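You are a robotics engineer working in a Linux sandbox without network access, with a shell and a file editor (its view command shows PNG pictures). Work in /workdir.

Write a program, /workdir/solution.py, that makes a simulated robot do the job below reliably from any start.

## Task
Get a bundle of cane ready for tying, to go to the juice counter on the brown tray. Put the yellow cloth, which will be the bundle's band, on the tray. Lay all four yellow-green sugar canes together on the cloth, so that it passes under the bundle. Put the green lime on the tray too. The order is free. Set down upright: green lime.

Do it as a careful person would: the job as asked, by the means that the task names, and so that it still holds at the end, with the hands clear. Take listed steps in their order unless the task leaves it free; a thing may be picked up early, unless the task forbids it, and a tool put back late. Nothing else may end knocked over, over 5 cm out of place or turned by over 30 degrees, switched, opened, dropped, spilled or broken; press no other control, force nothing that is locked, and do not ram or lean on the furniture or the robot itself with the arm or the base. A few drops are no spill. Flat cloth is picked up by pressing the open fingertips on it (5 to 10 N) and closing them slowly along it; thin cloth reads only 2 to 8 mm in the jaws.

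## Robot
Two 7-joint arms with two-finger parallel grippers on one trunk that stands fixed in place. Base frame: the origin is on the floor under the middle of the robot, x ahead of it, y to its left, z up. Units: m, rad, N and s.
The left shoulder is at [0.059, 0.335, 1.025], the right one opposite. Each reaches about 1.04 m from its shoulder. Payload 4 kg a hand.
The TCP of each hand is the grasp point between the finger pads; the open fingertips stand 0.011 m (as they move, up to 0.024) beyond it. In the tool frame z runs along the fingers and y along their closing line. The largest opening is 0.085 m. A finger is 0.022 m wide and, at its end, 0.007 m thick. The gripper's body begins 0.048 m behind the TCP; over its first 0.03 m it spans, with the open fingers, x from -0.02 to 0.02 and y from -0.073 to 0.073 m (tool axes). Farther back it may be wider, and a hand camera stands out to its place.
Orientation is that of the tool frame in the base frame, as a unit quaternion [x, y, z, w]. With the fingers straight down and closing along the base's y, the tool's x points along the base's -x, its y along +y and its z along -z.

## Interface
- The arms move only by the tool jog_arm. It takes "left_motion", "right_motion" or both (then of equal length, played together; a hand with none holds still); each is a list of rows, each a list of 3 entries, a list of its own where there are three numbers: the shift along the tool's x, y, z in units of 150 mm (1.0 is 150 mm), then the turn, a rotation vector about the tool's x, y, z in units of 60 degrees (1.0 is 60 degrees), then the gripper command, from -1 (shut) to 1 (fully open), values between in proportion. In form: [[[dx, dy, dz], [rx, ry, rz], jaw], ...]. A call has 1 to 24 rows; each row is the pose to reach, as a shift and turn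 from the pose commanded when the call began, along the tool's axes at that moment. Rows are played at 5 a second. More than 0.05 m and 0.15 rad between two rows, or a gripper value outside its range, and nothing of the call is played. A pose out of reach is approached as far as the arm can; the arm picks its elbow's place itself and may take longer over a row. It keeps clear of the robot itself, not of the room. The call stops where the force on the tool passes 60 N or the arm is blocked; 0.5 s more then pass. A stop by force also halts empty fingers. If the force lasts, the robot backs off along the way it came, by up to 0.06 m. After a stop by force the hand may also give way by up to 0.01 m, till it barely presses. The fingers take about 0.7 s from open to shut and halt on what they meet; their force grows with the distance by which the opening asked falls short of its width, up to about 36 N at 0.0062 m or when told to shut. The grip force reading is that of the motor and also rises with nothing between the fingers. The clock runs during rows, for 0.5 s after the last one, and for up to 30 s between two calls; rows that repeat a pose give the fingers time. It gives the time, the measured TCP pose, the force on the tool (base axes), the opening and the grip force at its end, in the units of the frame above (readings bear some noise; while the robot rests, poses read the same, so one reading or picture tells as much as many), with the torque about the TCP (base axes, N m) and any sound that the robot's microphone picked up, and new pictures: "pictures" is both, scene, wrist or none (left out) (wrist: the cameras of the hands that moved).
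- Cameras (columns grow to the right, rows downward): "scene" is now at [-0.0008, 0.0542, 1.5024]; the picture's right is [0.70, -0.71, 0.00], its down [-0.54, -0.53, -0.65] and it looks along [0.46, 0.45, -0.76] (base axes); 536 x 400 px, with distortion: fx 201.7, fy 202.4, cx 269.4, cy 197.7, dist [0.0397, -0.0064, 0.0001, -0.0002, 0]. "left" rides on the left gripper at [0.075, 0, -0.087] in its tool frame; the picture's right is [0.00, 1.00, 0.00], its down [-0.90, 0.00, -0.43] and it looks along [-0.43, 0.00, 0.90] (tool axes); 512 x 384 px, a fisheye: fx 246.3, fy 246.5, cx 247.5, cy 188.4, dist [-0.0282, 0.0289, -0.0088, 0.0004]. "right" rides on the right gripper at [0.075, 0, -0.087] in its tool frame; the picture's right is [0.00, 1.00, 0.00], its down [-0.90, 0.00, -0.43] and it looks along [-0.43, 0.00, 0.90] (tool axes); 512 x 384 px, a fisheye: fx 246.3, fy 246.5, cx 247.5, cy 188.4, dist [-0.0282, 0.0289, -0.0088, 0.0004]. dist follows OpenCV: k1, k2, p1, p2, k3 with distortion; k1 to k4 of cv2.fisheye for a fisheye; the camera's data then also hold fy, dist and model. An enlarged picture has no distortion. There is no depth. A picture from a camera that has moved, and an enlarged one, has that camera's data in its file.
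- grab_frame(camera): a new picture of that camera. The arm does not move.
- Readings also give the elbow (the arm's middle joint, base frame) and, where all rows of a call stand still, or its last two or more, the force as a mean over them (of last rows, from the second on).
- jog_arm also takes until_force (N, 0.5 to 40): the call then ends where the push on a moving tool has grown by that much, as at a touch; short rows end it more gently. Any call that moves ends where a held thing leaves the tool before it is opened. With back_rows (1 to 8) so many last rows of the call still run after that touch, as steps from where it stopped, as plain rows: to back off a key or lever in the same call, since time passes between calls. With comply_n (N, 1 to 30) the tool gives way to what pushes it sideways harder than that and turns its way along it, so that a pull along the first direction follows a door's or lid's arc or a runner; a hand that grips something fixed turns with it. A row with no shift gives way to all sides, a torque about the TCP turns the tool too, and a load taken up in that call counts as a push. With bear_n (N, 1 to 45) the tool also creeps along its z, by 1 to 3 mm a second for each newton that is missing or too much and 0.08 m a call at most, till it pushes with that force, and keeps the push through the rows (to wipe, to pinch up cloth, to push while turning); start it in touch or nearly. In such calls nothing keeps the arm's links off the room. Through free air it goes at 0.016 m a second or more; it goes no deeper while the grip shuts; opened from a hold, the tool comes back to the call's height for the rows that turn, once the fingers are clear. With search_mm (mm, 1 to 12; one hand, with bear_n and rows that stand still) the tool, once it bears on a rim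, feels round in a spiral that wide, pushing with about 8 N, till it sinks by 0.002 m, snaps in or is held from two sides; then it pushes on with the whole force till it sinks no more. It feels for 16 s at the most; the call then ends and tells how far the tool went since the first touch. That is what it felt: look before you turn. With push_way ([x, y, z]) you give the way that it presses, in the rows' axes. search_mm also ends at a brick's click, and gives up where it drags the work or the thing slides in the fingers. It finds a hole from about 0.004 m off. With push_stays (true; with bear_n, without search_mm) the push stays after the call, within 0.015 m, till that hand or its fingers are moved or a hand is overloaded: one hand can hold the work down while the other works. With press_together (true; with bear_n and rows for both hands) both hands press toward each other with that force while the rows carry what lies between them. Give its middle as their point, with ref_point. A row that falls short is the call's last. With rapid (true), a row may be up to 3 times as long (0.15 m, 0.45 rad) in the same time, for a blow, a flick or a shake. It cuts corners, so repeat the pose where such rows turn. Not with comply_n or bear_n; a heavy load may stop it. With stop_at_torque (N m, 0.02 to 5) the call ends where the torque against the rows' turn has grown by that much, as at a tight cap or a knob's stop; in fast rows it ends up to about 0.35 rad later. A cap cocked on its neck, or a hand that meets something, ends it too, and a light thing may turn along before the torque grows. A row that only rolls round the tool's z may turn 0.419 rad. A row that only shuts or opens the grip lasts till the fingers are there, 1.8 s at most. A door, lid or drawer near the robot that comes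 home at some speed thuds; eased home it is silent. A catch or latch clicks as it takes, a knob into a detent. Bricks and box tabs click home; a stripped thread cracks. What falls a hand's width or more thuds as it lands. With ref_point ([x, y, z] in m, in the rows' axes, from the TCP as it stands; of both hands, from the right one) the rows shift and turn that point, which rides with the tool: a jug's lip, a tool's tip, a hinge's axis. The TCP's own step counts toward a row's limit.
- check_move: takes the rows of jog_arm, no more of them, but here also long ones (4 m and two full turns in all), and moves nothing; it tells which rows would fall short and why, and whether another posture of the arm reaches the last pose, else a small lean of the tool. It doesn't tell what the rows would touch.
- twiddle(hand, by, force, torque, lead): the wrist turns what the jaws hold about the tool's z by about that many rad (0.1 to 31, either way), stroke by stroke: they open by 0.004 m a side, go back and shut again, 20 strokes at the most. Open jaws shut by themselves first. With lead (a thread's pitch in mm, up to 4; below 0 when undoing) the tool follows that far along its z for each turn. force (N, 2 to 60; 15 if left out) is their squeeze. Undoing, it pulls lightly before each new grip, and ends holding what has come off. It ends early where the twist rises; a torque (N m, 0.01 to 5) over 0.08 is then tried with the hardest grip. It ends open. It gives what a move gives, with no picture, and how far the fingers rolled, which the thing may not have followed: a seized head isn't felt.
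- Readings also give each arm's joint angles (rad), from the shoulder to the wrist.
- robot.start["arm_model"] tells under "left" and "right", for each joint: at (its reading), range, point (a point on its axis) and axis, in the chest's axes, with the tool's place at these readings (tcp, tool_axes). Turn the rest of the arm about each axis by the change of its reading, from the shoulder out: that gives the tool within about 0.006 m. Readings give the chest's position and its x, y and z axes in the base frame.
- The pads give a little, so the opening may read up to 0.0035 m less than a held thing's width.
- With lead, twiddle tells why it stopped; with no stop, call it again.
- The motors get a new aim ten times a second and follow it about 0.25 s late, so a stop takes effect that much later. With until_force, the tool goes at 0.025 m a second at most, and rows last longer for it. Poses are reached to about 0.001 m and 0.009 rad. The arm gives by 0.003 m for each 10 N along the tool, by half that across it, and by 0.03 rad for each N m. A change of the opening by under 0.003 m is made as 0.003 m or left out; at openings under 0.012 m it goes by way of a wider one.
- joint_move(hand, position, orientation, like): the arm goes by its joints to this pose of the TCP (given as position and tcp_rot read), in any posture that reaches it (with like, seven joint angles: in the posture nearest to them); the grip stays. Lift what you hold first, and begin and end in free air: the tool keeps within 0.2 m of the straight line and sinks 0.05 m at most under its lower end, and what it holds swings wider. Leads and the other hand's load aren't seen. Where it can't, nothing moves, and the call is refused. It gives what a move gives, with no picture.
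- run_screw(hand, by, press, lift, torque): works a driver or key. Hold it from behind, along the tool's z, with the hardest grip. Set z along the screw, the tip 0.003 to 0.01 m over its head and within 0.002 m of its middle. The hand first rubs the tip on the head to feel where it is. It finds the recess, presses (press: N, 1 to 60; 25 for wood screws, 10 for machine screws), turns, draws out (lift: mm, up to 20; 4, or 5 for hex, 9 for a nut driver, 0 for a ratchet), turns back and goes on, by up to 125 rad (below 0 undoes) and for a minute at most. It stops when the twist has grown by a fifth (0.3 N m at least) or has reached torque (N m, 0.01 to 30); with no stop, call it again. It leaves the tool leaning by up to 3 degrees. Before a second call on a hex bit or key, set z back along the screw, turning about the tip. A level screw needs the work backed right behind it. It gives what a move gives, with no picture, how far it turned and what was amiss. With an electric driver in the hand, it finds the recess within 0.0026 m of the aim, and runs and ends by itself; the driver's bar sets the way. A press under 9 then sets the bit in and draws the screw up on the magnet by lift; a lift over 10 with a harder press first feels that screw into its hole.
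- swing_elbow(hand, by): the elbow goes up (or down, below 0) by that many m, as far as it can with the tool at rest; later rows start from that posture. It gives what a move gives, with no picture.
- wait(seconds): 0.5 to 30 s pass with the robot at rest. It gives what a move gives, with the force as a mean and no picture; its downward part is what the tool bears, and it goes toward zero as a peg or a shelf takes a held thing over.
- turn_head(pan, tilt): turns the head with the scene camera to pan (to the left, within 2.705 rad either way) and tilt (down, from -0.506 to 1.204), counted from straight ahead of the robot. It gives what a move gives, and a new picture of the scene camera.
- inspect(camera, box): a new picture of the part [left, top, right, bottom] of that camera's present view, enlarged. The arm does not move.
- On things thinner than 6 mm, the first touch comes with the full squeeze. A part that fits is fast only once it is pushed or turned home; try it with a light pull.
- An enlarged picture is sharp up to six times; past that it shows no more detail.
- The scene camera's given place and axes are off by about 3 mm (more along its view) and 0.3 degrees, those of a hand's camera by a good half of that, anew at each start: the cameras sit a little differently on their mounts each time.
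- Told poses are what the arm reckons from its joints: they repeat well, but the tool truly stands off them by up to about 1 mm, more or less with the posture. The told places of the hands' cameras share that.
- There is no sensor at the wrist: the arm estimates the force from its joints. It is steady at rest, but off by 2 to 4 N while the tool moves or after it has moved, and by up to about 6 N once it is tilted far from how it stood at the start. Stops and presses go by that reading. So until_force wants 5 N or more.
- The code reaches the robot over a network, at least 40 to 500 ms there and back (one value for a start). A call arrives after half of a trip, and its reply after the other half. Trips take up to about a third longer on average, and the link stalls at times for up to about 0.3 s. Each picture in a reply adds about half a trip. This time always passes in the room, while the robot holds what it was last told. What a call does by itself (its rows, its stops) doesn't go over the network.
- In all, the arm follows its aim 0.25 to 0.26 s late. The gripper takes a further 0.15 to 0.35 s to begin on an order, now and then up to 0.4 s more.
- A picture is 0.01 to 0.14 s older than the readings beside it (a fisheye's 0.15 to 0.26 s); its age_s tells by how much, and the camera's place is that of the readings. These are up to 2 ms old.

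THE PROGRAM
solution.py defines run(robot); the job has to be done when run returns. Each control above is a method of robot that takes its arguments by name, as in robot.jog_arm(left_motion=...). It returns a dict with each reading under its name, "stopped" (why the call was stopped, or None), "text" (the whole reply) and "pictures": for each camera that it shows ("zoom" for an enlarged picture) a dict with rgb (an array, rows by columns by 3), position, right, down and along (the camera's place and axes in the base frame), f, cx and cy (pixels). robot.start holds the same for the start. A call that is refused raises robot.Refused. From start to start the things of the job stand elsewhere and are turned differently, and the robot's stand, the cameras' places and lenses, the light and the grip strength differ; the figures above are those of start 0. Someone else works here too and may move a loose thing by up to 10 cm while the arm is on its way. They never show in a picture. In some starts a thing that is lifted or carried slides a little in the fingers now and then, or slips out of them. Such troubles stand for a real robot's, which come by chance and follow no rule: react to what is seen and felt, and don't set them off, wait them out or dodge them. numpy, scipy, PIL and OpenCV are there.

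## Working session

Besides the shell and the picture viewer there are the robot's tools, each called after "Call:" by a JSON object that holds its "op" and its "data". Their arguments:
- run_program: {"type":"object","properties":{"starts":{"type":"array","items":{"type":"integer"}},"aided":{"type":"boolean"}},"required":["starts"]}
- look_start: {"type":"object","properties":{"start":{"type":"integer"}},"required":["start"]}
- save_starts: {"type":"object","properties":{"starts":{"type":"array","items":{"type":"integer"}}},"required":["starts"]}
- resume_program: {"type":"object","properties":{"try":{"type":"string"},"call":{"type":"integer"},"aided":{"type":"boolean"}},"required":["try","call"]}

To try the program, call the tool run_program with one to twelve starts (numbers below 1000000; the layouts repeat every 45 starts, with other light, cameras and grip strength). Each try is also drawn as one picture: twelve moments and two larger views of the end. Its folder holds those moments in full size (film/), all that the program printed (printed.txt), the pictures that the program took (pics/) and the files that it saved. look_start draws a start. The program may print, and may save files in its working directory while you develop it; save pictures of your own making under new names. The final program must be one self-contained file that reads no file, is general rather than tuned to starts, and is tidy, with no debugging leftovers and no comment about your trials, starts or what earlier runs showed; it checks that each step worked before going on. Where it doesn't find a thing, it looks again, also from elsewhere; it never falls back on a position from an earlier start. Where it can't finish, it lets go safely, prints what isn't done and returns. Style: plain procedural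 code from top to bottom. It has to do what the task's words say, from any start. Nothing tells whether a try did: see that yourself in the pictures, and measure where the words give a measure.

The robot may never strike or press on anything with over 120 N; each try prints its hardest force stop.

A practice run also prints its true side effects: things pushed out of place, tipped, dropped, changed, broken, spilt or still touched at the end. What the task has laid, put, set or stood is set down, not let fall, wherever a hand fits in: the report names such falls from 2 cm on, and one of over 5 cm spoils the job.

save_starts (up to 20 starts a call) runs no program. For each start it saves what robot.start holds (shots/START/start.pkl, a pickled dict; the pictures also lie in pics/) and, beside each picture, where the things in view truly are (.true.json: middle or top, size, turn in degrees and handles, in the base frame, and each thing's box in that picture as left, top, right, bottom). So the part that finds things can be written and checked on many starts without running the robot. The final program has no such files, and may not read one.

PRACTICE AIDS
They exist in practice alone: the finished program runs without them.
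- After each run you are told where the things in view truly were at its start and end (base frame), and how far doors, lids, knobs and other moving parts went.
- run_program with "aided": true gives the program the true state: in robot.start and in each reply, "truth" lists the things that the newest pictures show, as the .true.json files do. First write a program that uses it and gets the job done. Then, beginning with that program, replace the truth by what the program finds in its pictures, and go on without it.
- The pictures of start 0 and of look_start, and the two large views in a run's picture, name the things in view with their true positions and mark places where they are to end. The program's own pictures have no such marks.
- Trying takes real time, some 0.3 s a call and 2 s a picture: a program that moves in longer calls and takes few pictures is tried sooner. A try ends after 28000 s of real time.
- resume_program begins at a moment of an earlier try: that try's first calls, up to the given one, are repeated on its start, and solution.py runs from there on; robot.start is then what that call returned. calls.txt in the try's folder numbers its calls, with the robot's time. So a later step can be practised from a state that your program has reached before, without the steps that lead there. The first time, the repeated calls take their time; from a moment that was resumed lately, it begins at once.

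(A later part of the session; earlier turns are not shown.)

```bash
cd /workdir; cat src/3_job.py | head -450
```

```text
# ---------------------------------------------------------------- keeping track of the things

def look(robot, hand, waypoint):
    move(robot, {hand: way_to(hand, waypoint)}, pictures="wrist")
    return latest_picture(hand)


def note_tray(tray):
    """Keep the tray, the hand that works at it, and the axis of it along which the canes are to lie."""
    if state["placer"] is None:
        state["placer"] = min(SIDE, key=lambda hand: apart(tray["at"], state["shoulder"][hand]))
        state["axis"] = radial(state["placer"], tray["at"])
        state["lime end"] = 1 if apart(tray["at"], state["shoulder"][state["placer"]]) < 0.7 else -1
    state["tray"] = tray
    state["axis"] += wrap(tray["yaw"] - state["axis"], np.pi / 2)


def note_canes(found, looked_at):
    """Put the canes found in place of the remembered ones, at the places where looked_at is true."""
    found = [cane for cane in found if looked_at(cane["at"])]
    state["canes"] = found + [cane for cane in state["canes"] if not looked_at(cane["at"])
                              and all(apart(cane["at"], new["at"]) > 0.025 for new in found)]
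    return found


def note_unknown(picture):
    """Take from a wide view the things whose places are not known."""
    near, reach = 0.72 * unit(state["ahead"]), 0.55
    tray = None if state["tray"] else find_tray(picture, near, reach)
    if tray and tray["shown"] > 0.4:
        note_tray(tray)
    cloth = None if state["cloth"] else find_cloth(picture, near, reach)
    if cloth and cloth["area"] > 0.25:
        state["cloth"] = cloth
    state["lime"] = state["lime"] or find_lime(picture, near, reach)
    state["bottle"] = state["bottle"] or find_bottle(picture, near, reach)
    for cane in find_canes(picture, near, reach):
        if not on_tray(cane["at"]) and all(apart(cane["at"], known["at"]) > 0.03 for known in state["canes"]):
            state["canes"].append(cane)


def search(robot, kind):
    """Look over the counter from one place after another until a thing of that kind is found."""
    canes_known = len(state["canes"])
    for camera, turn in (("scene", 0), ("left", 0.4), ("right", -0.4), ("scene", 0.5), ("scene", -0.5),
                         ("left", 0), ("right", 0)):
        move(robot, {hand: way_to(hand, standby(hand)) for hand in SIDE})
        if camera == "scene":
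            state["reading"] = robot.turn_head(pan=state["ahead"] + turn, tilt=0.6)
            picture = latest_picture(camera)
            state["fixtures"] = state["fixtures"] or find_fixtures(picture)
        else:
            target = at_height(0.72 * unit(state["ahead"] + turn), COUNTER)
            picture = look(robot, camera, looking_at(camera, target, radial(camera, target), 0.6, 0.42))
        note_unknown(picture)
        if len(state["canes"]) > canes_known if kind == "cane" else state[kind]:
            return
    raise Trouble(f"the search for the {kind} found nothing")


def look_at_tray(robot):
    """Clear the hands, with one of them over the tray, and note what lies on it."""
    for _ in range(4):
        if state["tray"] is None:
            search(robot, "tray")
        hand, expected = state["placer"], state["tray"]["at"]
        target = tray_point(-0.04, -0.035 * tray_is_crosswise() + (0, 0.03, -0.03)[state["troubles"] % 3], COUNTER)
        paths = {hand: way_to(hand, looking_at(hand, target, state["axis"], 0.44, 0.34))}
        if np.linalg.norm(pose(OTHER[hand])[0] - standby(OTHER[hand])[0]) > 0.02:
            paths[OTHER[hand]] = way_to(OTHER[hand], standby(OTHER[hand]))
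        move(robot, paths, pictures="wrist")
        picture = latest_picture(hand)
        tray = state["tray"] = find_tray(picture, expected, 0.15)
        if tray:
            note_tray(tray)
            if apart(tray["at"], expected) < 0.04:
                break
    else:
        raise Trouble("the tray is not where it seemed to be")
    cloth, lime = find_cloth(picture, tray["at"], 0.2), find_lime(picture, tray["at"], 0.22)
    for kind, found in (("cloth", cloth), ("lime", lime)):
        if found and on_tray(found["at"], -0.04 if kind == "lime" else -0.2):
            state[kind] = found
        elif state[kind] and on_tray(state[kind]["at"]):
            state[kind] = None
    note_canes(find_canes(picture, tray["at"], 0.2), lambda point: on_tray(point, -0.03))


def forget(thing):
    state["canes"] = [cane for cane in state["canes"] if cane is not thing]
    if state["lime"] is thing:
        state["lime"] = None


def found_again(picture, thing):
    """The thing as a close picture shows it. Someone may have moved it, or it may have rolled."""
    near = thing["at"]
    if thing["kind"] == "cane":
        canes = note_canes(find_canes(picture, near, 0.13), lambda point: apart(point, near) < 0.13)
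        canes = [cane for cane in canes if apart(cane["at"], near) < 0.02 or not is_laid(cane)]
        found = min(canes, key=lambda cane: apart(cane["at"], near), default=None)
    elif thing["kind"] == "lime":
        found = state["lime"] = find_lime(picture, near, 0.15)
    else:
        found = state["cloth"] = find_cloth(picture, near, 0.15)
    if found is None:
        raise Trouble(f"the {thing['kind']} is not where it was")
    return found


# ---------------------------------------------------------------- the places on the tray

def tray_axes():
    """Unit vectors along the laid canes, and across them away from the side that they come from."""
    return unit(state["axis"]), SIDE[state["placer"]] * unit(state["axis"] + np.pi / 2)


def tray_point(along, across, z):
    ahead, aside = tray_axes()
    return at_height(state["tray"]["at"] + along * ahead + across * aside, z)


def tray_offsets(point):
    return tuple((point - state["tray"]["at"]) @ axis for axis in tray_axes())


def tray_is_crosswise():
    """Whether the canes lie along the tray's short side, which they only just fit."""
    return abs(wrap(state["tray"]["yaw"] - state["axis"], np.pi)) > np.pi / 4


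def cloth_goal():
    along, across = (0, -0.06) if tray_is_crosswise() else (-0.04, 0)
    return tray_point(along * state["lime end"], across, TRAY_FLOOR + CLOTH_THICKNESS)


def lime_goal():
    along, across = (0.04, 0.125) if tray_is_crosswise() else (0.143, 0.075)
    return {"kind": "lime", "at": tray_point(along * state["lime end"], across, TRAY_FLOOR + LIME_RADIUS), "yaw": 0.0}


def band():
    """Middle and half width of the cloth where the canes' middles are to lie; None if it is not there."""
    cloth = state["cloth"]
    if cloth is None or not on_tray(cloth["middle"], 0.06):
        return None
    line = cloth_goal() + np.arange(-0.2, 0.25, 0.002)[:, None] * tray_axes()[1]
    outline = cloth["outline"].astype(np.float32)
    chord = [point for point in line if cv2.pointPolygonTest(outline, (point[0], point[1]), False) > 0]
    return ((chord[0] + chord[-1]) / 2, apart(chord[0], chord[-1]) / 2) if len(chord) > 70 else None


def band_offsets(thing):
    """How far a thing lies from the band's middle, along and across the canes."""
    offset = thing["at"] - band()[0]
    return tuple(offset @ axis for axis in tray_axes())


def is_laid(cane):
    """Whether a cane lies straight across the cloth, inside the rim. A few corrections have to do."""
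    if band() is None:
        return False
    along, across = band_offsets(cane)
    skew = abs(wrap(cane["yaw"] - state["axis"], np.pi))
    play = (0.009 if tray_is_crosswise() else 0.015) if state["corrections"] < 4 else 0.04
    return abs(across) < band()[1] - 0.012 and abs(along) < play and skew < 0.15


def free_slot(cane):
    """The farthest place on the band with room for this cane and the fingers; None if there is none."""
    middle, half_width = band()
    others = [other for other in state["canes"] if other is not cane]
    for across in np.arange(min(1.5 * SLOT_PITCH, half_width - 0.016), 0.016 - min(half_width, 0.1), -0.002):
        slot = {"kind": "cane", "at": middle + across * tray_axes()[1] + CANE_RADIUS * UP, "yaw": state["axis"]}
        if all(box_distance(slot["at"], other) > SLOT_PITCH - CANE_RADIUS - 0.002 and gap(slot, other) > 0.004
               for other in others):
            return slot
    return None


def cloth_is_done():
    """Whether the cloth lies square in its place, or as near to that as sliding it gets, or under a cane."""
    cloth = state["cloth"]
    if band() is None:
        return False
    inside = all(on_tray(point) for point in cloth["outline"])
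    square = abs(wrap(cloth["yaw"] - state["axis"], np.pi / 2)) < 0.2 and apart(cloth["at"], cloth_goal()) < 0.025
    return (inside and (square or state["slides"] >= 3)) or any(is_laid(cane) for cane in state["canes"])


def lime_is_done():
    """Whether the lime lies on the tray's floor and leaves room for the bundle."""
    lime = state["lime"]
    if lime is None or not on_tray(lime["at"], RIM_WIDTH + 0.015):
        return False
    along, across = band_offsets(lime) if band() else (1, 1)
    return abs(across) > 0.13 or abs(along) > 0.168


def canes_are_done():
    across = [band_offsets(cane)[1] for cane in state["canes"] if is_laid(cane)]
    return len(across) >= CANES and np.ptp(across) < (CANES - 1) * 2 * CANE_RADIUS + 0.01


# ---------------------------------------------------------------- the cloth

def press_on(robot, hand, point, rotation, opening, leeway=0.023):
    """Set the fingertips lightly on the surface at the point, or on what lies up to leeway above it."""
    waypoint = tips_at(point, rotation, opening)
    move(robot, {hand: way_to(hand, raised(waypoint, 0.045)) + [raised(waypoint, 0.035)]})
    if feel_to(robot, hand, raised(waypoint, -0.012), 0.017) > 0.012 + leeway:
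        raise Trouble("something is under the fingertips")


def slide(robot, hand, start, end, heading, turn, opening):
    """Press the fingertips on what lies at start and take it along to end, turning it on the way."""
    tilt = max(least_tilt(hand, start, heading - turn / 2), least_tilt(hand, end, heading + turn / 2))
    if tilt > MOST_TILT:
        raise Trouble("that is out of reach")
    press_on(robot, hand, start, tool_frame(heading - turn / 2, tilt), opening)
    path = [tips_at(start + share * (end - start), tool_frame(heading + (share - 0.5) * turn, tilt), opening)
            for share in np.linspace(0, 1, 13)]
    height = pose(hand)[0][2] - path[0][0][2]
    move(robot, {hand: [raised(waypoint, height) for waypoint in path[1:]]}, bear_n=5)


def leading_corner(cloth, end):
    """The cloth's corner on the side toward the tray, at its far end (1) or its near end (-1)."""
    ahead, aside = tray_axes()
    return at_height(cloth["outline"][np.argmax(cloth["outline"] @ (aside + end * ahead)[:2])], cloth["at"][2])


def entry_offsets(cloth):
    """Where the cloth is to cross the tray's rim, as offsets from the tray's middle."""
    along, across = HALF_SIZE["tray"][::-1] if tray_is_crosswise() else HALF_SIZE["tray"]
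    play = max(0, along - RIM_WIDTH - HALF_SIZE["cloth"][0] - 0.025)
    return np.clip(tray_offsets(cloth["at"])[0], -play, play), -across


def lift_corner(robot, cloth, end):
    """Pinch a leading corner of the cloth and draw it over the tray's rim."""
    hand, heading = state["placer"], state["axis"]
    along, rim = entry_offsets(cloth)
    goal = tray_point(along + end * 0.07, rim + RIM_WIDTH + ENTRY_DEPTH[end], TRAY_RIM)
    corner = leading_corner(cloth, end)
    inward = PINCH_INSET * unit(heading_of(cloth["middle"] - corner))
    tilt = max(least_tilt(hand, point + 0.02 * UP, heading) for point in (corner + inward, goal))
    if tilt > MOST_TILT:
        raise Trouble("the cloth is out of reach")
    rotation = tool_frame(heading, tilt)
    picture = look(robot, hand, tips_at(corner + inward - 0.09 * rotation[:, 2], rotation, FULL_OPENING))
    before, corner = corner, leading_corner(found_again(picture, cloth), end)
    if apart(corner, before) > 0.02:
        raise Trouble("the cloth has been moved")
    start = at_height(corner + inward, COUNTER + CLOTH_THICKNESS)
    start -= max(0, tray_offsets(start)[1] - rim + 0.027) * tray_axes()[1]
    press_on(robot, hand, start, rotation, 0.02)
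    state["taken"] = hand, pose(hand)
    move(robot, {hand: [(*pose(hand), opening) for opening in (0.012, 0.006, 0.0)]}, bear_n=7)
    if not holds(hand):
        raise Trouble("the pinch caught no cloth")
    path = [at_height(point, COUNTER + PINCH_LIFT) for point in (start, start + 0.75 * (goal - start))] + [goal]
    move(robot, {hand: [tips_at(point, rotation, 0) for point in path]}, step=0.015)
    set_jaws(robot, hand, 0.035)
    state["taken"] = None


def place_cloth(robot):
    """One step toward the cloth lying flat and square on the tray.

    A hem dragged squarely against the rim folds under, so the cloth goes in aslant, far corner first.
    """
    if state["cloth"] is None:
        search(robot, "cloth")
        return
    hand, cloth = state["placer"], state["cloth"]
    if not on_tray(cloth["middle"], RIM_WIDTH):
        target = cloth["middle"] - 0.03 * unit(state["axis"])
        cloth = found_again(look(robot, hand, looking_at(hand, target, state["axis"], 0.44, 0.3)), cloth)
    turn = wrap(state["axis"] - cloth["yaw"], np.pi / 2)
    slant = wrap(turn + SIDE[hand] * ENTRY_SKEW, np.pi / 2)
    along, rim = entry_offsets(cloth)
    ready = tray_point(along, rim - 0.015 - HALF_SIZE["cloth"][0] * (np.cos(ENTRY_SKEW) + np.sin(ENTRY_SKEW)),
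                       COUNTER + CLOTH_THICKNESS)
    corners = {end: leading_corner(cloth, end) for end in (1, -1)}
    outside = [end for end in corners if tray_offsets(corners[end])[1] < rim + 0.004]
    if on_tray(cloth["middle"], RIM_WIDTH + 0.06):
        state["slides"] += 1
        slide(robot, hand, cloth["at"], cloth_goal(), radial(hand, cloth["at"]), turn, FULL_OPENING)
    elif not outside:
        hem = tray_offsets(0.4 * corners[1] + 0.6 * corners[-1])
        start = tray_point(hem[0], max(hem[1] - 0.025, rim + RIM_WIDTH + 0.015), cloth_goal()[2])
        end = cloth_goal() + (HALF_SIZE["cloth"][0] - hem[1] + tray_offsets(start)[1]) * tray_axes()[1]
        slide(robot, hand, start, end, state["axis"], 0.0, 0.0)
    elif len(outside) == 2 and (apart(cloth["at"], ready) > 0.025 or abs(slant) > 0.15) and state["line_ups"] < 2:
        state["line_ups"] += 1
        slide(robot, hand, cloth["at"], ready, radial(hand, cloth["at"]), slant, FULL_OPENING)
    else:
        lift_corner(robot, cloth, outside[0])


# ---------------------------------------------------------------- carrying a cane or the lime

def heading_for(hand, thing):
    heading = radial(hand, thing["at"])
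    return heading + wrap(thing["yaw"] - heading, np.pi) if thing["kind"] == "cane" else heading


def tilt_for(hand, thing):
    return least_tilt(hand, thing["at"], heading_for(hand, thing), GRIP_TILT)


def gripping(thing, heading, tilt, opening):
    """Waypoint with the pads at the thing's middle and the fingertips just clear of what it rests on."""
    radius, rotation = HALF_SIZE[thing["kind"]][1], tool_frame(heading, tilt)
    stretch = 0.07 * max(0, tilt - MOST_TILT)  # a flat hand holds higher up and nearer the tips
    depth = min(0.018 - stretch, (radius - 0.003 - HALF_FINGER * np.sin(tilt)) / np.cos(tilt))
    return thing["at"] + stretch * UP + (depth - fingertip_reach(2 * radius)) * rotation[:, 2], rotation, opening


def neighbours(thing):
    return [other for other in state["canes"] + [state["lime"], state["bottle"]] if other and other is not thing]


def finger_room(cane):
    """Free space beside a cane's middle."""
    return min([box_distance(cane["at"], other) for other in neighbours(cane)] + [0.1]) - CANE_RADIUS


def open_width(thing):
    """Opening that goes round the thing and between its neighbours."""
    if thing["kind"] == "lime":
        return 2 * LIME_RADIUS + 0.016
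    return 2 * CANE_RADIUS + np.clip(finger_room(thing) - FINGER_THICKNESS, 0.006, 0.023)


def approach(thing, heading, tilt, slope):
    """Waypoints for a first look at the thing, a close look and the grip, on a line of that slope."""
    position, rotation, opening = gripping(thing, heading, tilt, open_width(thing))
    back = np.sin(slope) * UP - np.cos(slope) * unit(heading)
    return [(position + 0.17 * back, rotation, FULL_OPENING), (position + 0.065 * back, rotation, opening),
            (position, rotation, opening)]


def room_for(hand, thing, path, landing):
    """Least free space round the hand on its way in to the thing, on its way out with it and at the landing."""
    things = tall_things()
    if thing["kind"] == "lime":
        things = things + state["canes"] + ([] if on_tray(thing["at"]) else [state["tray"]])
    rooms = [clearances(path, things).min()]
    for waypoint, height in ((path[0], TRAVEL_HEIGHT), (path[-1], path[-1][0][2] + CARRY_LIFT)):
        ways = [way for way in ways_out(waypoint, height)[1:]
                if all(reaches(hand, *step[:2], STRETCHED_REACH) for step in way)]
        rooms.append(max((clearances(way, things).min() for way in ways), default=-1))
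    if not on_tray(landing[0]):
        rooms.append(clearances([landing, landing], things).min())
    return min(rooms)


def relay_place(thing, goal):
    """A free place at the counter's front, on the way to the tray, that suits both hands."""
    start = thing["at"] + drawn_forward(thing["at"])
    places = []
    for share in np.arange(0.1, 0.9, 0.04):
        point = start + share * (cloth_goal() - start)
        place = dict(goal, at=at_height(point, COUNTER + HALF_SIZE[thing["kind"]][1]))
        room = 0.04 if thing["kind"] == "cane" else 0.06
        if all(gap(place, other) > room for other in neighbours(thing) + [state["tray"]]):
            spread = max(apart(point, state["shoulder"][hand]) for hand in SIDE)
            places.append((sum(min(tilt_for(hand, place), 2) for hand in SIDE) + 0.3 * spread, place))
    return min(places, key=lambda option: option[0])[1] if places else None


def ways_to_take(thing, goal):
    """Each (cost, hand, heading, tilt, slope, end) that gets the thing to its goal or to a place on the way.

    Where a thing has been missed, another heading is preferred.
    """
    placer, relay, is_lime = state["placer"], relay_place(thing, goal), thing["kind"] == "lime"
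    options = [(placer, goal, 0.0)]
    if relay:
        options += [(hand, relay, max(tilt_for(placer, relay), tilt_for(placer, goal))) for hand in SIDE]
    liked = (0, 0.5, -0.5)[state["misses"] % 3] * is_lime
    for hand, end, second_leg in options:
        needed = tilt_for(hand, end)
        for turn in np.arange(-0.9, 0.91, 0.1) if is_lime else [0.0]:
            heading = heading_for(hand, thing) + turn
            least = max(least_tilt(hand, thing["at"], heading, GRIP_TILT), needed)
            tilts = [*np.arange(least, MOST_TILT, 0.1), MOST_TILT] if least < MOST_TILT else []
            if is_lime and not tilts and needed < MOST_TILT:
                tilts = [STRETCHED_TILT]
            for tilt in tilts:
                cramped = max(0, tilt - max(0.9, needed)) if end is goal else 0
                cost = tilt + second_leg + 8 * cramped + 0.3 * abs(turn - liked) + 0.5 * (tilt > MOST_TILT)
                yield cost, hand, heading, tilt, min(np.pi / 2, np.pi / 2 + 0.26 - tilt), end
                if is_lime and tilt > 0.9:  # level, under the spout
                    yield cost + 0.1, hand, heading, tilt, 0.1, end


def plan_carry(thing, goal, ready_hand=None):
    """The best way to take a thing: its "hand", "heading", "tilt", "slope", "end" and the "room" it has."""
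    best = {"cost": np.inf, "room": -1}
    for cost, hand, heading, tilt, slope, end in sorted(ways_to_take(thing, goal), key=lambda way: way[0]):
        cost += 0.15 * (hand != ready_hand)
        path = approach(thing, heading, tilt, slope)
        if cost < best["cost"] and reaches(hand, *path[-1][:2], STRETCHED_REACH):
            room = room_for(hand, thing, path, gripping(end, heading_for(hand, end), tilt, 0))
            way = dict(cost=cost + 40 * max(0, SAFE_GAP - room), room=room, hand=hand, heading=heading, tilt=tilt,
                       slope=slope, end=end)
            best = min(best, way, key=lambda option: option["cost"])
    return best if best["room"] > -0.02 else None


def grasp(robot, hand, thing, waypoint):
    width = 2 * HALF_SIZE[thing["kind"]][1]
    state["misses"] += 1
    if feel_to(robot, hand, waypoint, 0.003) > 0.55 * width:
        raise Trouble(f"the fingers did not get round the {thing['kind']}")
    state["taken"] = hand, pose(hand)
    set_jaws(robot, hand, width - 0.014)
    if not holds(hand) or abs(opening_of(hand) - width) > 0.009:
        raise Trouble(f"the {thing['kind']} is not rightly in the jaws")
    state["misses"] = 0


def moved_with_tray(picture, goal):
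    """The goal's new place if the picture shows that the tray has been moved, else None."""
    old = state["tray"]
    new = find_tray(picture, old["at"], 0.12)
    if new is None or new["missing"] > 0.08:
        return None
    shift, turn = apart(new["at"], old["at"]), wrap(new["yaw"] - old["yaw"], np.pi)
    if (shift < 0.015 and abs(turn) < 0.08) or shift > 0.12 or abs(turn) > 0.6:
        return None
    note_tray(new)
    offset = Rotation.from_rotvec(turn * UP).apply(goal["at"] - old["at"])
    return dict(goal, at=new["at"] + offset, yaw=goal["yaw"] + turn)


def carry(robot, hand, thing, tilt, end):
    """Take the gripped thing low over the counter to its end, level all the way, and set it down."""
    kind, height = thing["kind"], pose(hand)[0][2] + CARRY_LIFT
    try:
        for _ in range(3):
            landing = gripping(end, heading_for(hand, end), tilt, state["jaw"][hand])
            path = way_to(hand, raised(landing, height - landing[0][2]), height)
            move(robot, {hand: path}, step=0.03, pictures="wrist" if on_tray(end["at"]) else "none")
            if not holds(hand):
                raise Trouble(f"the {kind} has slipped out")
            end = on_tray(end["at"]) and moved_with_tray(latest_picture(hand), end)
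```

```bash
cd /workdir; sed -n '450,700p' src/3_job.py; sed -n 1,50p src/2_see.py; cat dev/debug.py; cat dev/build.sh; cat dev/tc.py; cat dev/tplan.py
```

```text
            end = on_tray(end["at"]) and moved_with_tray(latest_picture(hand), end)
            if not end:
                break
        feel_to(robot, hand, raised(landing, -0.004), 0.009)
    finally:
        position, rotation = pose(hand)
        thing.update(at=at_height(position, support_height(position) + HALF_SIZE[kind][1]),
                     yaw=heading_of(rotation[:, 0]))
    set_jaws(robot, hand, open_width(thing))
    state["taken"] = None


def roll_apart(robot, hand, cane):
    """Draw a cane away from the neighbour that leaves no room for a finger."""
    aside = unit(cane["yaw"] + np.pi / 2)
    top = cane["at"] + CANE_RADIUS * UP
    end = max((top + 0.025 * aside, top - 0.025 * aside),
              key=lambda point: min(box_distance(point, other) for other in neighbours(cane)))
    slide(robot, hand, top, end, heading_for(hand, cane), 0.0, 0.0)


def bring(robot, thing, goal):
    """Carry a thing to its goal on the tray, or else to where the hand at the tray takes it well."""
    hand, stage = None, 0
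    for _ in range(5):
        plan = plan_carry(thing, goal, hand)
        if plan is None:
            forget(thing)
            raise Trouble(f"no hand gets at the {thing['kind']}")
        if hand not in (None, plan["hand"]):
            return
        hand, path = plan["hand"], approach(thing, plan["heading"], plan["tilt"], plan["slope"])
        if stage == 1 and thing["kind"] == "cane" and finger_room(thing) < FINGER_THICKNESS + 0.002:
            roll_apart(robot, hand, thing)
            return
        move(robot, {hand: way_to(hand, path[stage], COUNTER if stage else TRAVEL_HEIGHT)}, pictures="wrist")
        if state["reading"][hand + "_joint angles"][1] < -0.25:
            raise Trouble(f"the {hand} arm has wound up")
        picture = latest_picture(hand)
        if stage == 0 and thing["kind"] == "lime":
            state["bottle"] = find_bottle(picture, thing["at"], 0.22) or state["bottle"]
        before, thing = thing, found_again(picture, thing)
        moved = apart(thing["at"], before["at"])
        if stage == 1 and moved < 0.008:
            break
        stage = int(moved < 0.03)
    else:
        raise Trouble(f"the {thing['kind']} does not lie still")
    heading = heading_for(hand, thing) if thing["kind"] == "cane" else plan["heading"]
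    path = approach(thing, heading, plan["tilt"], plan["slope"])
    move(robot, {hand: [path[1]]})
    grasp(robot, hand, thing, path[2])
    carry(robot, hand, thing, plan["tilt"], plan["end"])


def lime_is_hemmed_in():
    plan = state["lime"] and plan_carry(state["lime"], lime_goal())
    return state["lime"] is not None and (plan is None or plan["room"] < SAFE_GAP - 0.005)


def place_lime(robot):
    """One step toward the lime standing on the tray."""
    if state["lime"] is None:
        search(robot, "lime")
    else:
        bring(robot, state["lime"], lime_goal())


def push_together(robot, canes):
    """Close the gaps between the laid canes with the shut fingertips, from one side and then the other."""
    hand, aside = state["placer"], tray_axes()[1]
    middle = band()[0]
    across = np.array([band_offsets(cane)[1] for cane in canes])
    centre = np.clip(across.mean(), -0.008, 0.008)
    for side, slack in ((-1, 0.002), (1, -0.004)):
        outer = max(side * across) + CANE_RADIUS + FINGER_THICKNESS
        inner = side * centre + len(canes) * CANE_RADIUS + FINGER_THICKNESS + slack
        if inner > outer - 0.002:
            continue
        start = middle + side * (outer + 0.011) * aside
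        rotation = tool_frame(state["axis"], min(least_tilt(hand, start, state["axis"]), MOST_TILT))
        press_on(robot, hand, start, rotation, 0, 0.011)
        clear = pose(hand)[0] + 0.006 * UP
        end = clear - side * (outer + 0.011 - inner) * aside
        move(robot, {hand: [(clear, rotation, 0), (end, rotation, 0)]}, step=0.005, until_force=15)
        move(robot, {hand: [(pose(hand)[0] + 0.01 * side * aside, rotation, 0)]})


def place_canes(robot):
    """One step toward the four canes lying together on the cloth."""
    laid = [cane for cane in state["canes"] if is_laid(cane)]
    loose = [cane for cane in state["canes"] if not is_laid(cane)]
    if len(laid) >= CANES:
        push_together(robot, laid)
    elif not loose:
        search(robot, "cane")
    else:
        cane = min(loose, key=lambda cane: apart(cane["at"], band()[0]) + (finger_room(cane) < FINGER_THICKNESS))
        slot = free_slot(cane)
        if slot is None and laid:
            push_together(robot, laid)
        elif slot is None:
            raise Trouble("there is no room on the cloth")
        else:
            state["corrections"] += int(on_tray(cane["at"], RIM_WIDTH))
            bring(robot, cane, slot)


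# ---------------------------------------------------------------- the job

def let_go(robot):
    """Set down what a hand still holds, where it was taken or else on the spot, and open the hand."""
    taken, state["taken"] = state["taken"], None
    if taken is None or not holds(taken[0]):
        return
    hand, origin = taken[0], (*taken[1], state["jaw"][taken[0]])
    try:
        move(robot, {hand: way_to(hand, raised(origin, 0.02), origin[0][2] + CARRY_LIFT)}, step=0.03)
    except Trouble as trouble:
        print(f"{trouble}; setting it down here")
    position, rotation, opening = here(hand)
    tips = position + fingertip_reach(opening) * rotation[:, 2]
    feel_to(robot, hand, tips_at(at_height(tips, COUNTER), rotation, opening), 0.03)
    set_jaws(robot, hand, min(opening_of(hand) + 0.02, FULL_OPENING))


def run(robot):
    start = robot.start
    shoulders = {hand: np.add(start["chest position"], start["arm_model"][hand]["point"][1]) for hand in SIDE}
    state.update(reading=start, shoulder=shoulders, ahead=start["head pan, tilt"][0], cast={},
                 jaw=dict.fromkeys(SIDE, FULL_OPENING), taken=None, placer=None, axis=None, tray=None, cloth=None,
                 lime=None, bottle=None, canes=[], fixtures=[], line_ups=0, slides=0, corrections=0, misses=0,
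                 troubles=0)
    try:
        search(robot, "fixtures")
    except (Trouble, robot.Refused) as trouble:
        print(f"{trouble}; going on")
    parts = [("the cloth on the tray", cloth_is_done, place_cloth),
             ("the lime on the tray", lime_is_done, place_lime),
             ("the canes together on the cloth", canes_are_done, place_canes)]
    tries_left = {place_cloth: 16, place_lime: 9, place_canes: 26}
    undone = parts
    while state["troubles"] < 16:
        try:
            let_go(robot)
            for hand in SIDE:
                untwist(robot, hand)
            look_at_tray(robot)
            undone = [part for part in parts if not part[1]()]
            steps = [step for _, _, step in undone if tries_left[step] and (step is not place_canes or band())]
            if not steps:
                break
            if steps == [place_lime, place_canes] and lime_is_hemmed_in():
                steps.reverse()
            tries_left[steps[0]] -= 1
            steps[0](robot)
        except (Trouble, robot.Refused) as trouble:
            print(f"{trouble}; looking again")
            state["troubles"] += 1
    try:
        let_go(robot)
        move(robot, {hand: way_to(hand, standby(hand)) for hand in SIDE})
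    except (Trouble, robot.Refused) as trouble:
        print(f"the hands could not be drawn back: {trouble}")
    print("not done: " + ", ".join(name for name, _, _ in undone) if undone else "done")
# ---------------------------------------------------------------- seeing

def project(picture, points):
    """Columns and rows at which points appear in a picture."""
    offset = np.asarray(points, float) - picture["position"]
    x, y, z = offset @ picture["right"], offset @ picture["down"], offset @ picture["along"]
    k, sideways = picture["dist"], np.hypot(x, y) + 1e-12
    if picture["model"] == "fisheye":
        r = np.minimum(np.arctan2(sideways, z), 1.5)
        r = r * np.polyval([k[3], k[2], k[1], k[0], 1], r ** 2)
    else:
        r = np.tan(np.minimum(np.arctan2(sideways, z), 1.1))
        r = np.where(r < 1.9, r * np.polyval([k[4], k[1], k[0], 1], r ** 2), 9)
    return picture["f"] * r * x / sideways + picture["cx"], picture["fy"] * r * y / sideways + picture["cy"]


def chroma(rgb):
    """Log ratios of red and of blue to green, which hardly change with the brightness."""
    logs = np.log(rgb + 6)
    return logs[..., 0] - logs[..., 1], logs[..., 2] - logs[..., 1]


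def colour_cast(rgb, earlier):
    """Chroma of a picture's greys, sought near the camera's earlier one if there is any."""
    red, blue = chroma(rgb)
    usable = (rgb[..., 1] > 40) & (rgb.max(axis=2) < 240)
    cast = np.zeros(2) if earlier is None else earlier
    for radius in (0.3, 0.15, 0.08) if earlier is None else (0.07,):
        grey = usable & (np.hypot(red - cast[0], blue - cast[1]) < radius)
        if grey.sum() > 3000:
            cast = np.array([np.median(red[grey]), np.median(blue[grey])])
    return cast


def gripper_mask(picture, hand):
    """The pixels of a hand's picture that its gripper covers or that lie outside the lens's circle."""
    position, rotation = pose(hand)
    inner, tip = opening_of(hand) / 2, fingertip_reach(opening_of(hand))
    half = np.array([(0.035, 0, -0.061), (0.035, min(0.01, 0.4 * inner), -0.061),
                     (-0.011, inner - 0.003, tip - 0.045), (-0.011, inner, tip), (0.009, inner, tip - 0.002),
                     (0.009, inner + 0.008, tip - 0.002), (0.011, inner + 0.011, tip - 0.018),
                     (0.013, inner + 0.012, tip - 0.039), (0.013, inner + 0.03, tip - 0.044),
                     (0.013, 0.06 + 0.4 * inner, -0.066), (0.013, 0.08, -0.1), (0.04, 0, -0.11)])
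    outline = np.vstack([np.linspace(a, b, 6) for a, b in zip(half, half[1:])])
    outline = np.vstack([outline, outline[::-1] * [1, -1, 1]])
    mask = np.ones(picture["rgb"].shape[:2], np.uint8)
    cv2.circle(mask, (int(picture["cx"]), int(picture["cy"])), int(1.05 * picture["f"]), 0, -1)
    pixels = np.column_stack(project(picture, position + outline @ rotation.T))
    cv2.fillPoly(mask, [np.round(pixels).astype(np.int32)], 1)
    return cv2.dilate(mask, np.ones((7, 7), np.uint8))


# ---- development logger
import os as _os, re as _re
_run = run; _seen = []
def _f(t):
    return None if t is None else "(%.3f %.3f %.0f|%.2f %.2f)" % (t["at"][0], t["at"][1], np.degrees(wrap(t["yaw"], np.pi)), t.get("shown", 0), t.get("missing", 0))
def _log(*a):
    with open("log.txt", "a") as f: f.write(" ".join(map(str, a)) + "\n")
class _Spy:
    def __init__(s, robot): s.r = robot; s.start = robot.start; s.Refused = robot.Refused; s.n = 0
    def __getattr__(s, name):
        def call(**kw):
            import inspect
            r = getattr(s.r, name)(**kw); s.n += 1
            who = "<".join(f.function for f in inspect.stack(0)[1:4] if f.function != "move")
            hs = [h for h in SIDE if h + "_motion" in kw or kw.get("hand") == h]
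            _log(s.n, r.get("t"), who, *["%s p=%s w=%.4f F=%s q=%s" % (h[0], np.round(r[h + "_position"], 3).tolist(), r[h + "_opening"], r[h + "_ft_force"], np.round(r[h + "_joint angles"], 1).tolist()) for h in hs], (r.get("stopped") or "")[11:100].replace("the force on the tool changed by as much as was asked; the commanded", "TOUCH"), *[l for l in r.get("text", "").splitlines() if "sound" in l.lower() or "thud" in l.lower()])
            if r.get("pictures") and r.get("truth"):
                new = []
                for t in r["truth"]:
                    k = {"yellow wiping cloth": "C", "sugar cane": "K", "green lime": "L", "tray1": "T", "spray bottle": "B"}.get(t["name"])
                    if k:
                        c = t.get("centre", t.get("top"))
                        v = np.array([*c, t.get("yaw", 0) / 1000, t.get("tilt", 0) / 1000, t.get("lies_open", 0) / 10])
                        if not any(kk == k and np.abs(v - vv).max() < 0.003 for kk, vv in _seen):
                            _seen.append((k, v)); new.append("%s%s y%s t%s %s" % (k, c, t.get("yaw"), t.get("tilt"), t.get("lies_open", "")))
                if new: _log("   @", *new)
            return r
        return call
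def _wrap(name, after):
    f = globals()[name]
    def g(*a, **k):
        r = f(*a, **k); _log("   #", name, after(a, r)); return r
    globals()[name] = g
def _all(a, r):
    c = state["cloth"]
    return "T %s C %s area %s L %s K %s band %s B %s" % (_f(state["tray"]), _f(c), c and round(c["area"], 2), _f(state["lime"]), " ".join(_f(k) for k in state["canes"]), state["tray"] and band() and np.round([*band()[0][:2], band()[1]], 3), _f(state["bottle"]))
_wrap("look_at_tray", _all); _wrap("note_unknown", _all)
_wrap("found_again", lambda a, r: _f(r))
_wrap("find_fixtures", lambda a, r: r and _f(r[0]))
_wrap("plan_carry", lambda a, r: r and "%s h=%.2f t=%.2f s=%.1f room=%.3f %s" % (r["hand"], r["heading"], r["tilt"], r["slope"], r["room"], _f(r["end"])))
_wrap("moved_with_tray", lambda a, r: _f(r))
_print = print
def print(*a):
    _print(*a); _log("   !!", *a)
def _before():
    pass
def run(robot):
    _log(_os.getcwd())
    _before()
    _run(_Spy(robot))
#!/bin/bash
cd /workdir; cat src/1_head.py src/2_see.py src/3_job.py > solution.py
[ -n "$1" ] && cat "$@" >> solution.py
python3 -m pyflakes solution.py 2>/dev/null; wc -l solution.py
import sys; sys.path.insert(0,'/workdir/dev')
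from rp import *
import glob
out=[]
for d in sorted(glob.glob('runs/016_*')+glob.glob('runs/013_*')):
    fs=sorted(glob.glob(f'{d}/pics/*_left.png')); last=pv.load(fs[-1])['position']
    looks=[f for f in fs if np.linalg.norm(np.array(json.load(open(f[:-4]+'.json'))['position'])-last)<0.012]
    if '71' in d: 
        looks=[f for f in fs if np.linalg.norm(np.array(json.load(open(f[:-4]+'.json'))['position'])-[0.648,0.342,1.239])<0.012]
    for f in looks[-2:]:
        P=pic(f); aim=P['position']+P['along']*(0.9-P['position'][2])/P['along'][2]
        t=find_tray(P,aim,0.15); state['tray']=t
        K=[c for c in find_canes(P,t['at'],0.2) if on_tray(c['at'])]
        ax=unit(K[0]['yaw']+np.pi/2); K.sort(key=lambda c:c['at']@ax)
        print(f[5:],len(K),np.round(np.diff([c['at']@ax for c in K])*1000,0),np.round([np.degrees(wrap(c['yaw']-K[0]['yaw'],np.pi)) for c in K],0),np.round([c['missing'] for c in K],2),np.round([c['shown'] for c in K],2))
    v=top_view(P,at_height(t['at'],TRAY_FLOOR+CANE_RADIUS),0.19,0.0015+0.2/300)
    g=cv2.morphologyEx(v["brightness"], cv2.MORPH_BLACKHAT, disc(0.006, v["cell"]))
    out.append(cv2.resize(np.dstack([np.clip(g*600,0,255),(g>0.06)*v['cane']*255,v['cane']*110]).astype(np.uint8),(350,350)))
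cv2.imwrite('/tmp/m.png',np.vstack([np.hstack(out[i:i+4]) for i in range(0,12,4)]))
import sys,pickle,time; sys.path.insert(0,'/workdir/dev')
from tab2 import *
exec(open('solution.py').read())
def setup(s):
    T=things(s); st=pickle.load(open(f'shots/{s}/start.pkl','rb'))
    cl=[t for t in T if 'cloth' in t['name']][0]['centre']; ca=[t for t in T if 'cane' in t['name']]
    a=np.radians(ca[0]['yaw']+90); a=(a+np.pi/2)%np.pi-np.pi/2
    B=lambda u,v,z=0.9: at_height(np.array(cl)+(u-0.647)*unit(a)+(v+0.002)*unit(a+np.pi/2),z)
    state.clear(); state.update(reading=st,shoulder={h:np.add(st["chest position"], st["arm_model"][h]["point"][1]) for h in SIDE},ahead=st['head pan, tilt'][0],cast={},jaw=dict.fromkeys(SIDE,0.085),placer=None,misses=0,tray=None)
    tr=[t for t in T if 'tray' in t['name']]
    note_tray({'kind':'tray','at':np.array(tr[0].get('centre',tr[0].get('top'))),'yaw':np.radians(tr[0]['yaw']+90)} if tr else {'kind':'tray','at':B(0.62,0.41),'yaw':a})
    state['fixtures']=[{'kind':k,'at':B(1.01+d,-0.2),'yaw':a} for k,d in BEHIND_BUTTON.items()]
    state['bottle']={'kind':'bottle','at':B(0.995,0.05),'yaw':a}
    state['canes']=[{'kind':'cane','at':B(0.75,v,0.9145),'yaw':a} for v in (-0.16,-0.225,-0.29,-0.35)]
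    state['lime']={'kind':'lime','at':np.array([t for t in T if 'lime' in t['name']][0]['centre']),'yaw':0.}
    return a,B
def show(p,a,goal): return None if p is None else '%s h%+.2f t%.2f s%.1f %s room %.3f'%(p['hand'][0],p['heading']-a,p['tilt'],p['slope'],'goal ' if p['end'] is goal else 'relay',p['room'])
if __name__=='__main__':
  for s in range(30):
    a,B=setup(s); g=lime_goal(); t=time.time()
    p=plan_carry(state['lime'],g); dt=time.time()-t
    ks=[]; slot={'kind':'cane','at':cloth_goal()+0.0145*UP,'yaw':state['axis']}
    lime=state['lime']; state['lime']=None
    for c in list(state['canes']):
        q=plan_carry(c,slot); ks.append(q and '%s%.1f/%d'%(q['hand'][0],q['tilt'],q['room']*1000)); state['canes'].remove(c) if False else state['canes'].pop(0)
    state['lime']=lime
    p2=plan_carry(lime,g)
    print(s,show(p,a,g),'|',show(p2,a,g) if show(p2,a,g)!=show(p,a,g) else '',ks,'%.1fs'%dt)
```

```bash
cd /workdir; python3 dev/tplan.py; sed -i 's/for d in sorted(glob.glob(.runs\/016_\*.)+glob.glob(.runs\/013_\*.)):/for d in [x for x in sorted(glob.glob("runs\/016_*")+glob.glob("runs\/013_*")) if "start60" not in x]:/; s/for i in range(0,12,4)/for i in range(0,8,4)/' dev/tc.py; python3 dev/tc.py; sh dev/build.sh dev/debug.py
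```

```text
0 l h-0.79 t1.04 s0.8 relay room 0.025 | l h-0.89 t0.86 s1.0 goal  room 0.019 ['l0.3/41', 'l0.3/35', 'l0.3/76', 'l0.4/135'] 0.5s
1 l h-0.47 t1.14 s0.7 relay room 0.011 | l h-0.47 t1.14 s0.7 relay room 0.043 ['l0.6/78', 'r0.3/35', 'r0.3/76', 'r0.3/122'] 0.3s
2 r h-0.19 t0.68 s1.2 relay room 0.022 |  ['l0.7/101', 'l0.7/98', 'l0.7/121', 'l0.8/170'] 0.3s
3 l h-0.23 t0.78 s1.1 goal  room 0.042 |  ['r0.5/61', 'r0.4/54', 'r0.4/86', 'r0.4/132'] 0.0s
4 l h-0.29 t0.64 s1.2 goal  room 0.043 |  ['r0.3/41', 'r0.3/35', 'r0.3/76', 'r0.3/122'] 0.0s
5 r h+0.28 t0.82 s1.0 relay room 0.046 | r h+0.28 t0.82 s1.0 relay room 0.047 ['r0.4/48', 'r0.3/40', 'r0.4/84', 'r0.4/135'] 0.1s
6 l h-0.47 t0.76 s1.1 goal  room 0.027 | l h-0.47 t0.76 s1.1 goal  room 0.073 ['r0.3/41', 'r0.3/35', 'r0.3/76', 'r0.3/122'] 0.0s
7 l h-0.27 t0.56 s1.3 goal  room 0.048 |  ['r0.3/41', 'r0.3/35', 'r0.3/76', 'r0.3/122'] 0.0s
8 r h-0.38 t0.82 s1.0 relay room 0.026 |  ['l0.7/98', 'l0.8/101', 'l0.8/131', 'r0.3/122'] 0.3s
9 l h-0.35 t0.46 s1.4 goal  room 0.040 |  ['r0.3/41', 'r0.3/35', 'r0.3/76', 'r0.3/122'] 0.0s
10 r h-0.12 t1.04 s0.1 relay room 0.004 | r h-0.32 t1.15 s0.7 relay room 0.028 ['r0.3/41', 'r0.3/35', 'r0.3/76', 'r0.3/122'] 0.2s
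11 l h-0.49 t0.92 s0.9 goal  room 0.025 | l h-0.39 t0.92 s0.9 goal  room 0.059 ['l0.7/101', 'r0.5/60', 'r0.4/86', 'r0.4/135'] 0.1s
12 l h-0.16 t0.50 s1.3 goal  room 0.038 |  ['l0.6/81', 'r0.3/35', 'r0.3/76', 'r0.3/122'] 0.0s
13 l h-0.21 t0.56 s1.3 goal  room 0.048 |  ['r0.3/41', 'r0.3/35', 'r0.3/76', 'r0.3/122'] 0.0s
14 r h+0.13 t0.64 s1.2 relay room 0.015 |  ['l0.7/101', 'l0.7/98', 'l0.7/121', 'l0.8/170'] 0.4s
15 l h-0.28 t0.92 s0.9 goal  room 0.007 |  ['r0.3/41', 'r0.3/35', 'r0.3/76', 'r0.3/122'] 0.0s
16 r h+0.07 t0.80 s1.0 relay room 0.024 |  ['r0.3/41', 'r0.3/35', 'r0.3/76', 'r0.3/122'] 0.1s
17 l h-0.36 t0.64 s1.2 goal  room 0.052 |  ['r0.3/41', 'r0.3/35', 'r0.3/76', 'r0.3/122'] 0.0s
18 l h-0.26 t0.46 s1.4 goal  room 0.029 |  ['r0.3/41', 'r0.3/35', 'r0.3/76', 'r0.3/122'] 0.0s
19 l h-0.28 t0.78 s1.1 goal  room 0.059 |  ['l0.7/101', 'r0.5/60', 'r0.4/86', 'r0.4/135'] 0.0s
20 r h+0.12 t1.02 s0.8 relay room 0.024 | r h+0.22 t0.98 s0.1 relay room 0.026 ['r0.3/41', 'r0.3/35', 'r0.3/76', 'r0.3/122'] 0.1s
21 l h-0.46 t0.66 s1.2 goal  room 0.045 | l h-0.46 t0.66 s1.2 goal  room 0.092 ['r0.3/41', 'r0.3/35', 'r0.3/76', 'r0.3/122'] 0.0s
22 r h-0.22 t1.02 s0.1 relay room 0.004 | r h-0.32 t1.15 s0.7 relay room 0.027 ['r0.3/41', 'r0.3/35', 'r0.3/76', 'r0.3/122'] 0.2s
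23 l h-0.46 t0.62 s1.2 goal  room 0.057 | l h-0.46 t0.62 s1.2 goal  room 0.102 ['r0.3/41', 'r0.3/35', 'r0.3/76', 'r0.3/122'] 0.0s
24 l h-0.33 t0.54 s1.3 goal  room 0.066 |  ['r0.3/41', 'r0.3/35', 'r0.3/76', 'r0.3/122'] 0.0s
25 l h-0.18 t0.78 s1.1 goal  room 0.042 |  ['l0.7/101', 'r0.5/63', 'r0.5/90', 'r0.4/137'] 0.0s
26 r h+0.31 t0.84 s1.0 relay room 0.018 |  ['r0.3/41', 'r0.3/35', 'r0.3/76', 'r0.3/122'] 0.1s
27 l h-0.44 t0.68 s1.2 goal  room 0.059 | l h-0.44 t0.68 s1.2 goal  room 0.080 ['r0.3/41', 'r0.3/35', 'r0.3/76', 'r0.3/122'] 0.0s
28 l h-0.86 t0.74 s1.1 goal  room 0.024 | l h-0.56 t0.70 s1.1 goal  room 0.096 ['r0.3/41', 'r0.3/35', 'r0.3/76', 'r0.3/122'] 0.1s
29 l h-0.41 t0.90 s0.9 goal  room 0.019 | l h-0.41 t0.90 s0.9 goal  room 0.037 ['r0.3/41', 'r0.3/35', 'r0.3/76', 'r0.3/122'] 0.1s
013_start0/pics/132_left.png 4 [44. 44. 39.] [ 0. -2. -3. -1.] [0.09 0.03 0.03 0.06] [0.75 0.97 0.97 0.94]
013_start0/pics/142_left.png 4 [28. 31. 30.] [ 0. -1. -0. -1.] [0.19 0.05 0.06 0.04] [0.69 0.95 0.94 0.96]
013_start2/pics/098_left.png 2 [44.] [0. 1.] [0.06 0.07] [0.94 0.93]
013_start2/pics/136_left.png 4 [28. 30. 29.] [ 0. -0. -0. -0.] [0.13 0.04 0.03 0.1 ] [0.87 0.96 0.97 0.9 ]
013_start20/pics/151_left.png 4 [29. 30. 29.] [ 0.  0. -0.  0.] [0.11 0.06 0.09 0.17] [0.89 0.94 0.91 0.83]
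013_start20/pics/161_left.png 4 [30. 30. 28.] [0. 0. 0. 0.] [0.08 0.08 0.1  0.18] [0.92 0.92 0.9  0.82]
013_start22/pics/158_left.png 4 [45. 42. 38.] [ 0. -2. -1. -2.] [0.1  0.04 0.03 0.05] [0.79 0.96 0.97 0.95]
013_start22/pics/168_left.png 4 [28. 30. 30.] [ 0. -0. -0. -1.] [0.2  0.1  0.1  0.07] [0.74 0.9  0.9  0.93]
016_start45/pics/111_left.png 4 [46. 38. 40.] [ 0.  0. -1. -0.] [0.1  0.05 0.03 0.06] [0.84 0.95 0.97 0.94]
016_start45/pics/122_left.png 4 [28. 30. 29.] [ 0. -0. -0. -0.] [0.18 0.08 0.06 0.08] [0.82 0.92 0.94 0.92]
016_start46/pics/138_left.png 4 [44. 42. 41.] [ 0. -0. -1.  0.] [0.1  0.06 0.05 0.1 ] [0.72 0.94 0.95 0.9 ]
016_start46/pics/148_left.png 4 [28. 30. 30.] [ 0. -0. -0. -0.] [0.24 0.14 0.1  0.08] [0.63 0.86 0.9  0.92]
016_start50/pics/161_left.png 4 [28. 30. 30.] [ 0. -0. -1. -1.] [0.21 0.13 0.11 0.08] [0.67 0.87 0.89 0.92]
016_start50/pics/176_left.png 4 [29. 30. 30.] [ 0. -0. -1. -1.] [0.22 0.12 0.1  0.08] [0.68 0.88 0.9  0.92]
016_start53/pics/136_left.png 4 [39. 43. 45.] [ 0.  4. -0.  1.] [0.06 0.02 0.04 0.1 ] [0.94 0.98 0.96 0.76]
016_start53/pics/146_left.png 4 [30. 31. 28.] [ 0. -0. -0. -0.] [0.06 0.04 0.06 0.2 ] [0.94 0.96 0.94 0.7 ]
016_start55/pics/153_left.png 4 [39. 42. 45.] [ 0. -2. -0. -0.] [0.05 0.01 0.04 0.1 ] [0.95 0.99 0.96 0.76]
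016_start55/pics/164_left.png 4 [30. 30. 29.] [ 0. -0. -0.  0.] [0.07 0.09 0.12 0.17] [0.93 0.91 0.88 0.77]
016_start71/pics/159_left.png 4 [30. 30. 29.] [ 0. -0. -0.  1.] [0.07 0.1  0.11 0.21] [0.93 0.9  0.89 0.67]
016_start71/pics/160_left.png 4 [30. 30. 29.] [ 0.  0. -0.  1.] [0.05 0.12 0.13 0.2 ] [0.95 0.88 0.87 0.68]
016_start73/pics/153_left.png 4 [28. 30. 30.] [ 0. -1. -1. -1.] [0.19 0.14 0.11 0.1 ] [0.72 0.86 0.89 0.9 ]
016_start73/pics/169_left.png 4 [28. 30. 30.] [ 0. -1. -1. -1.] [0.19 0.13 0.1  0.11] [0.72 0.87 0.9  0.89]
1319 solution.py
```

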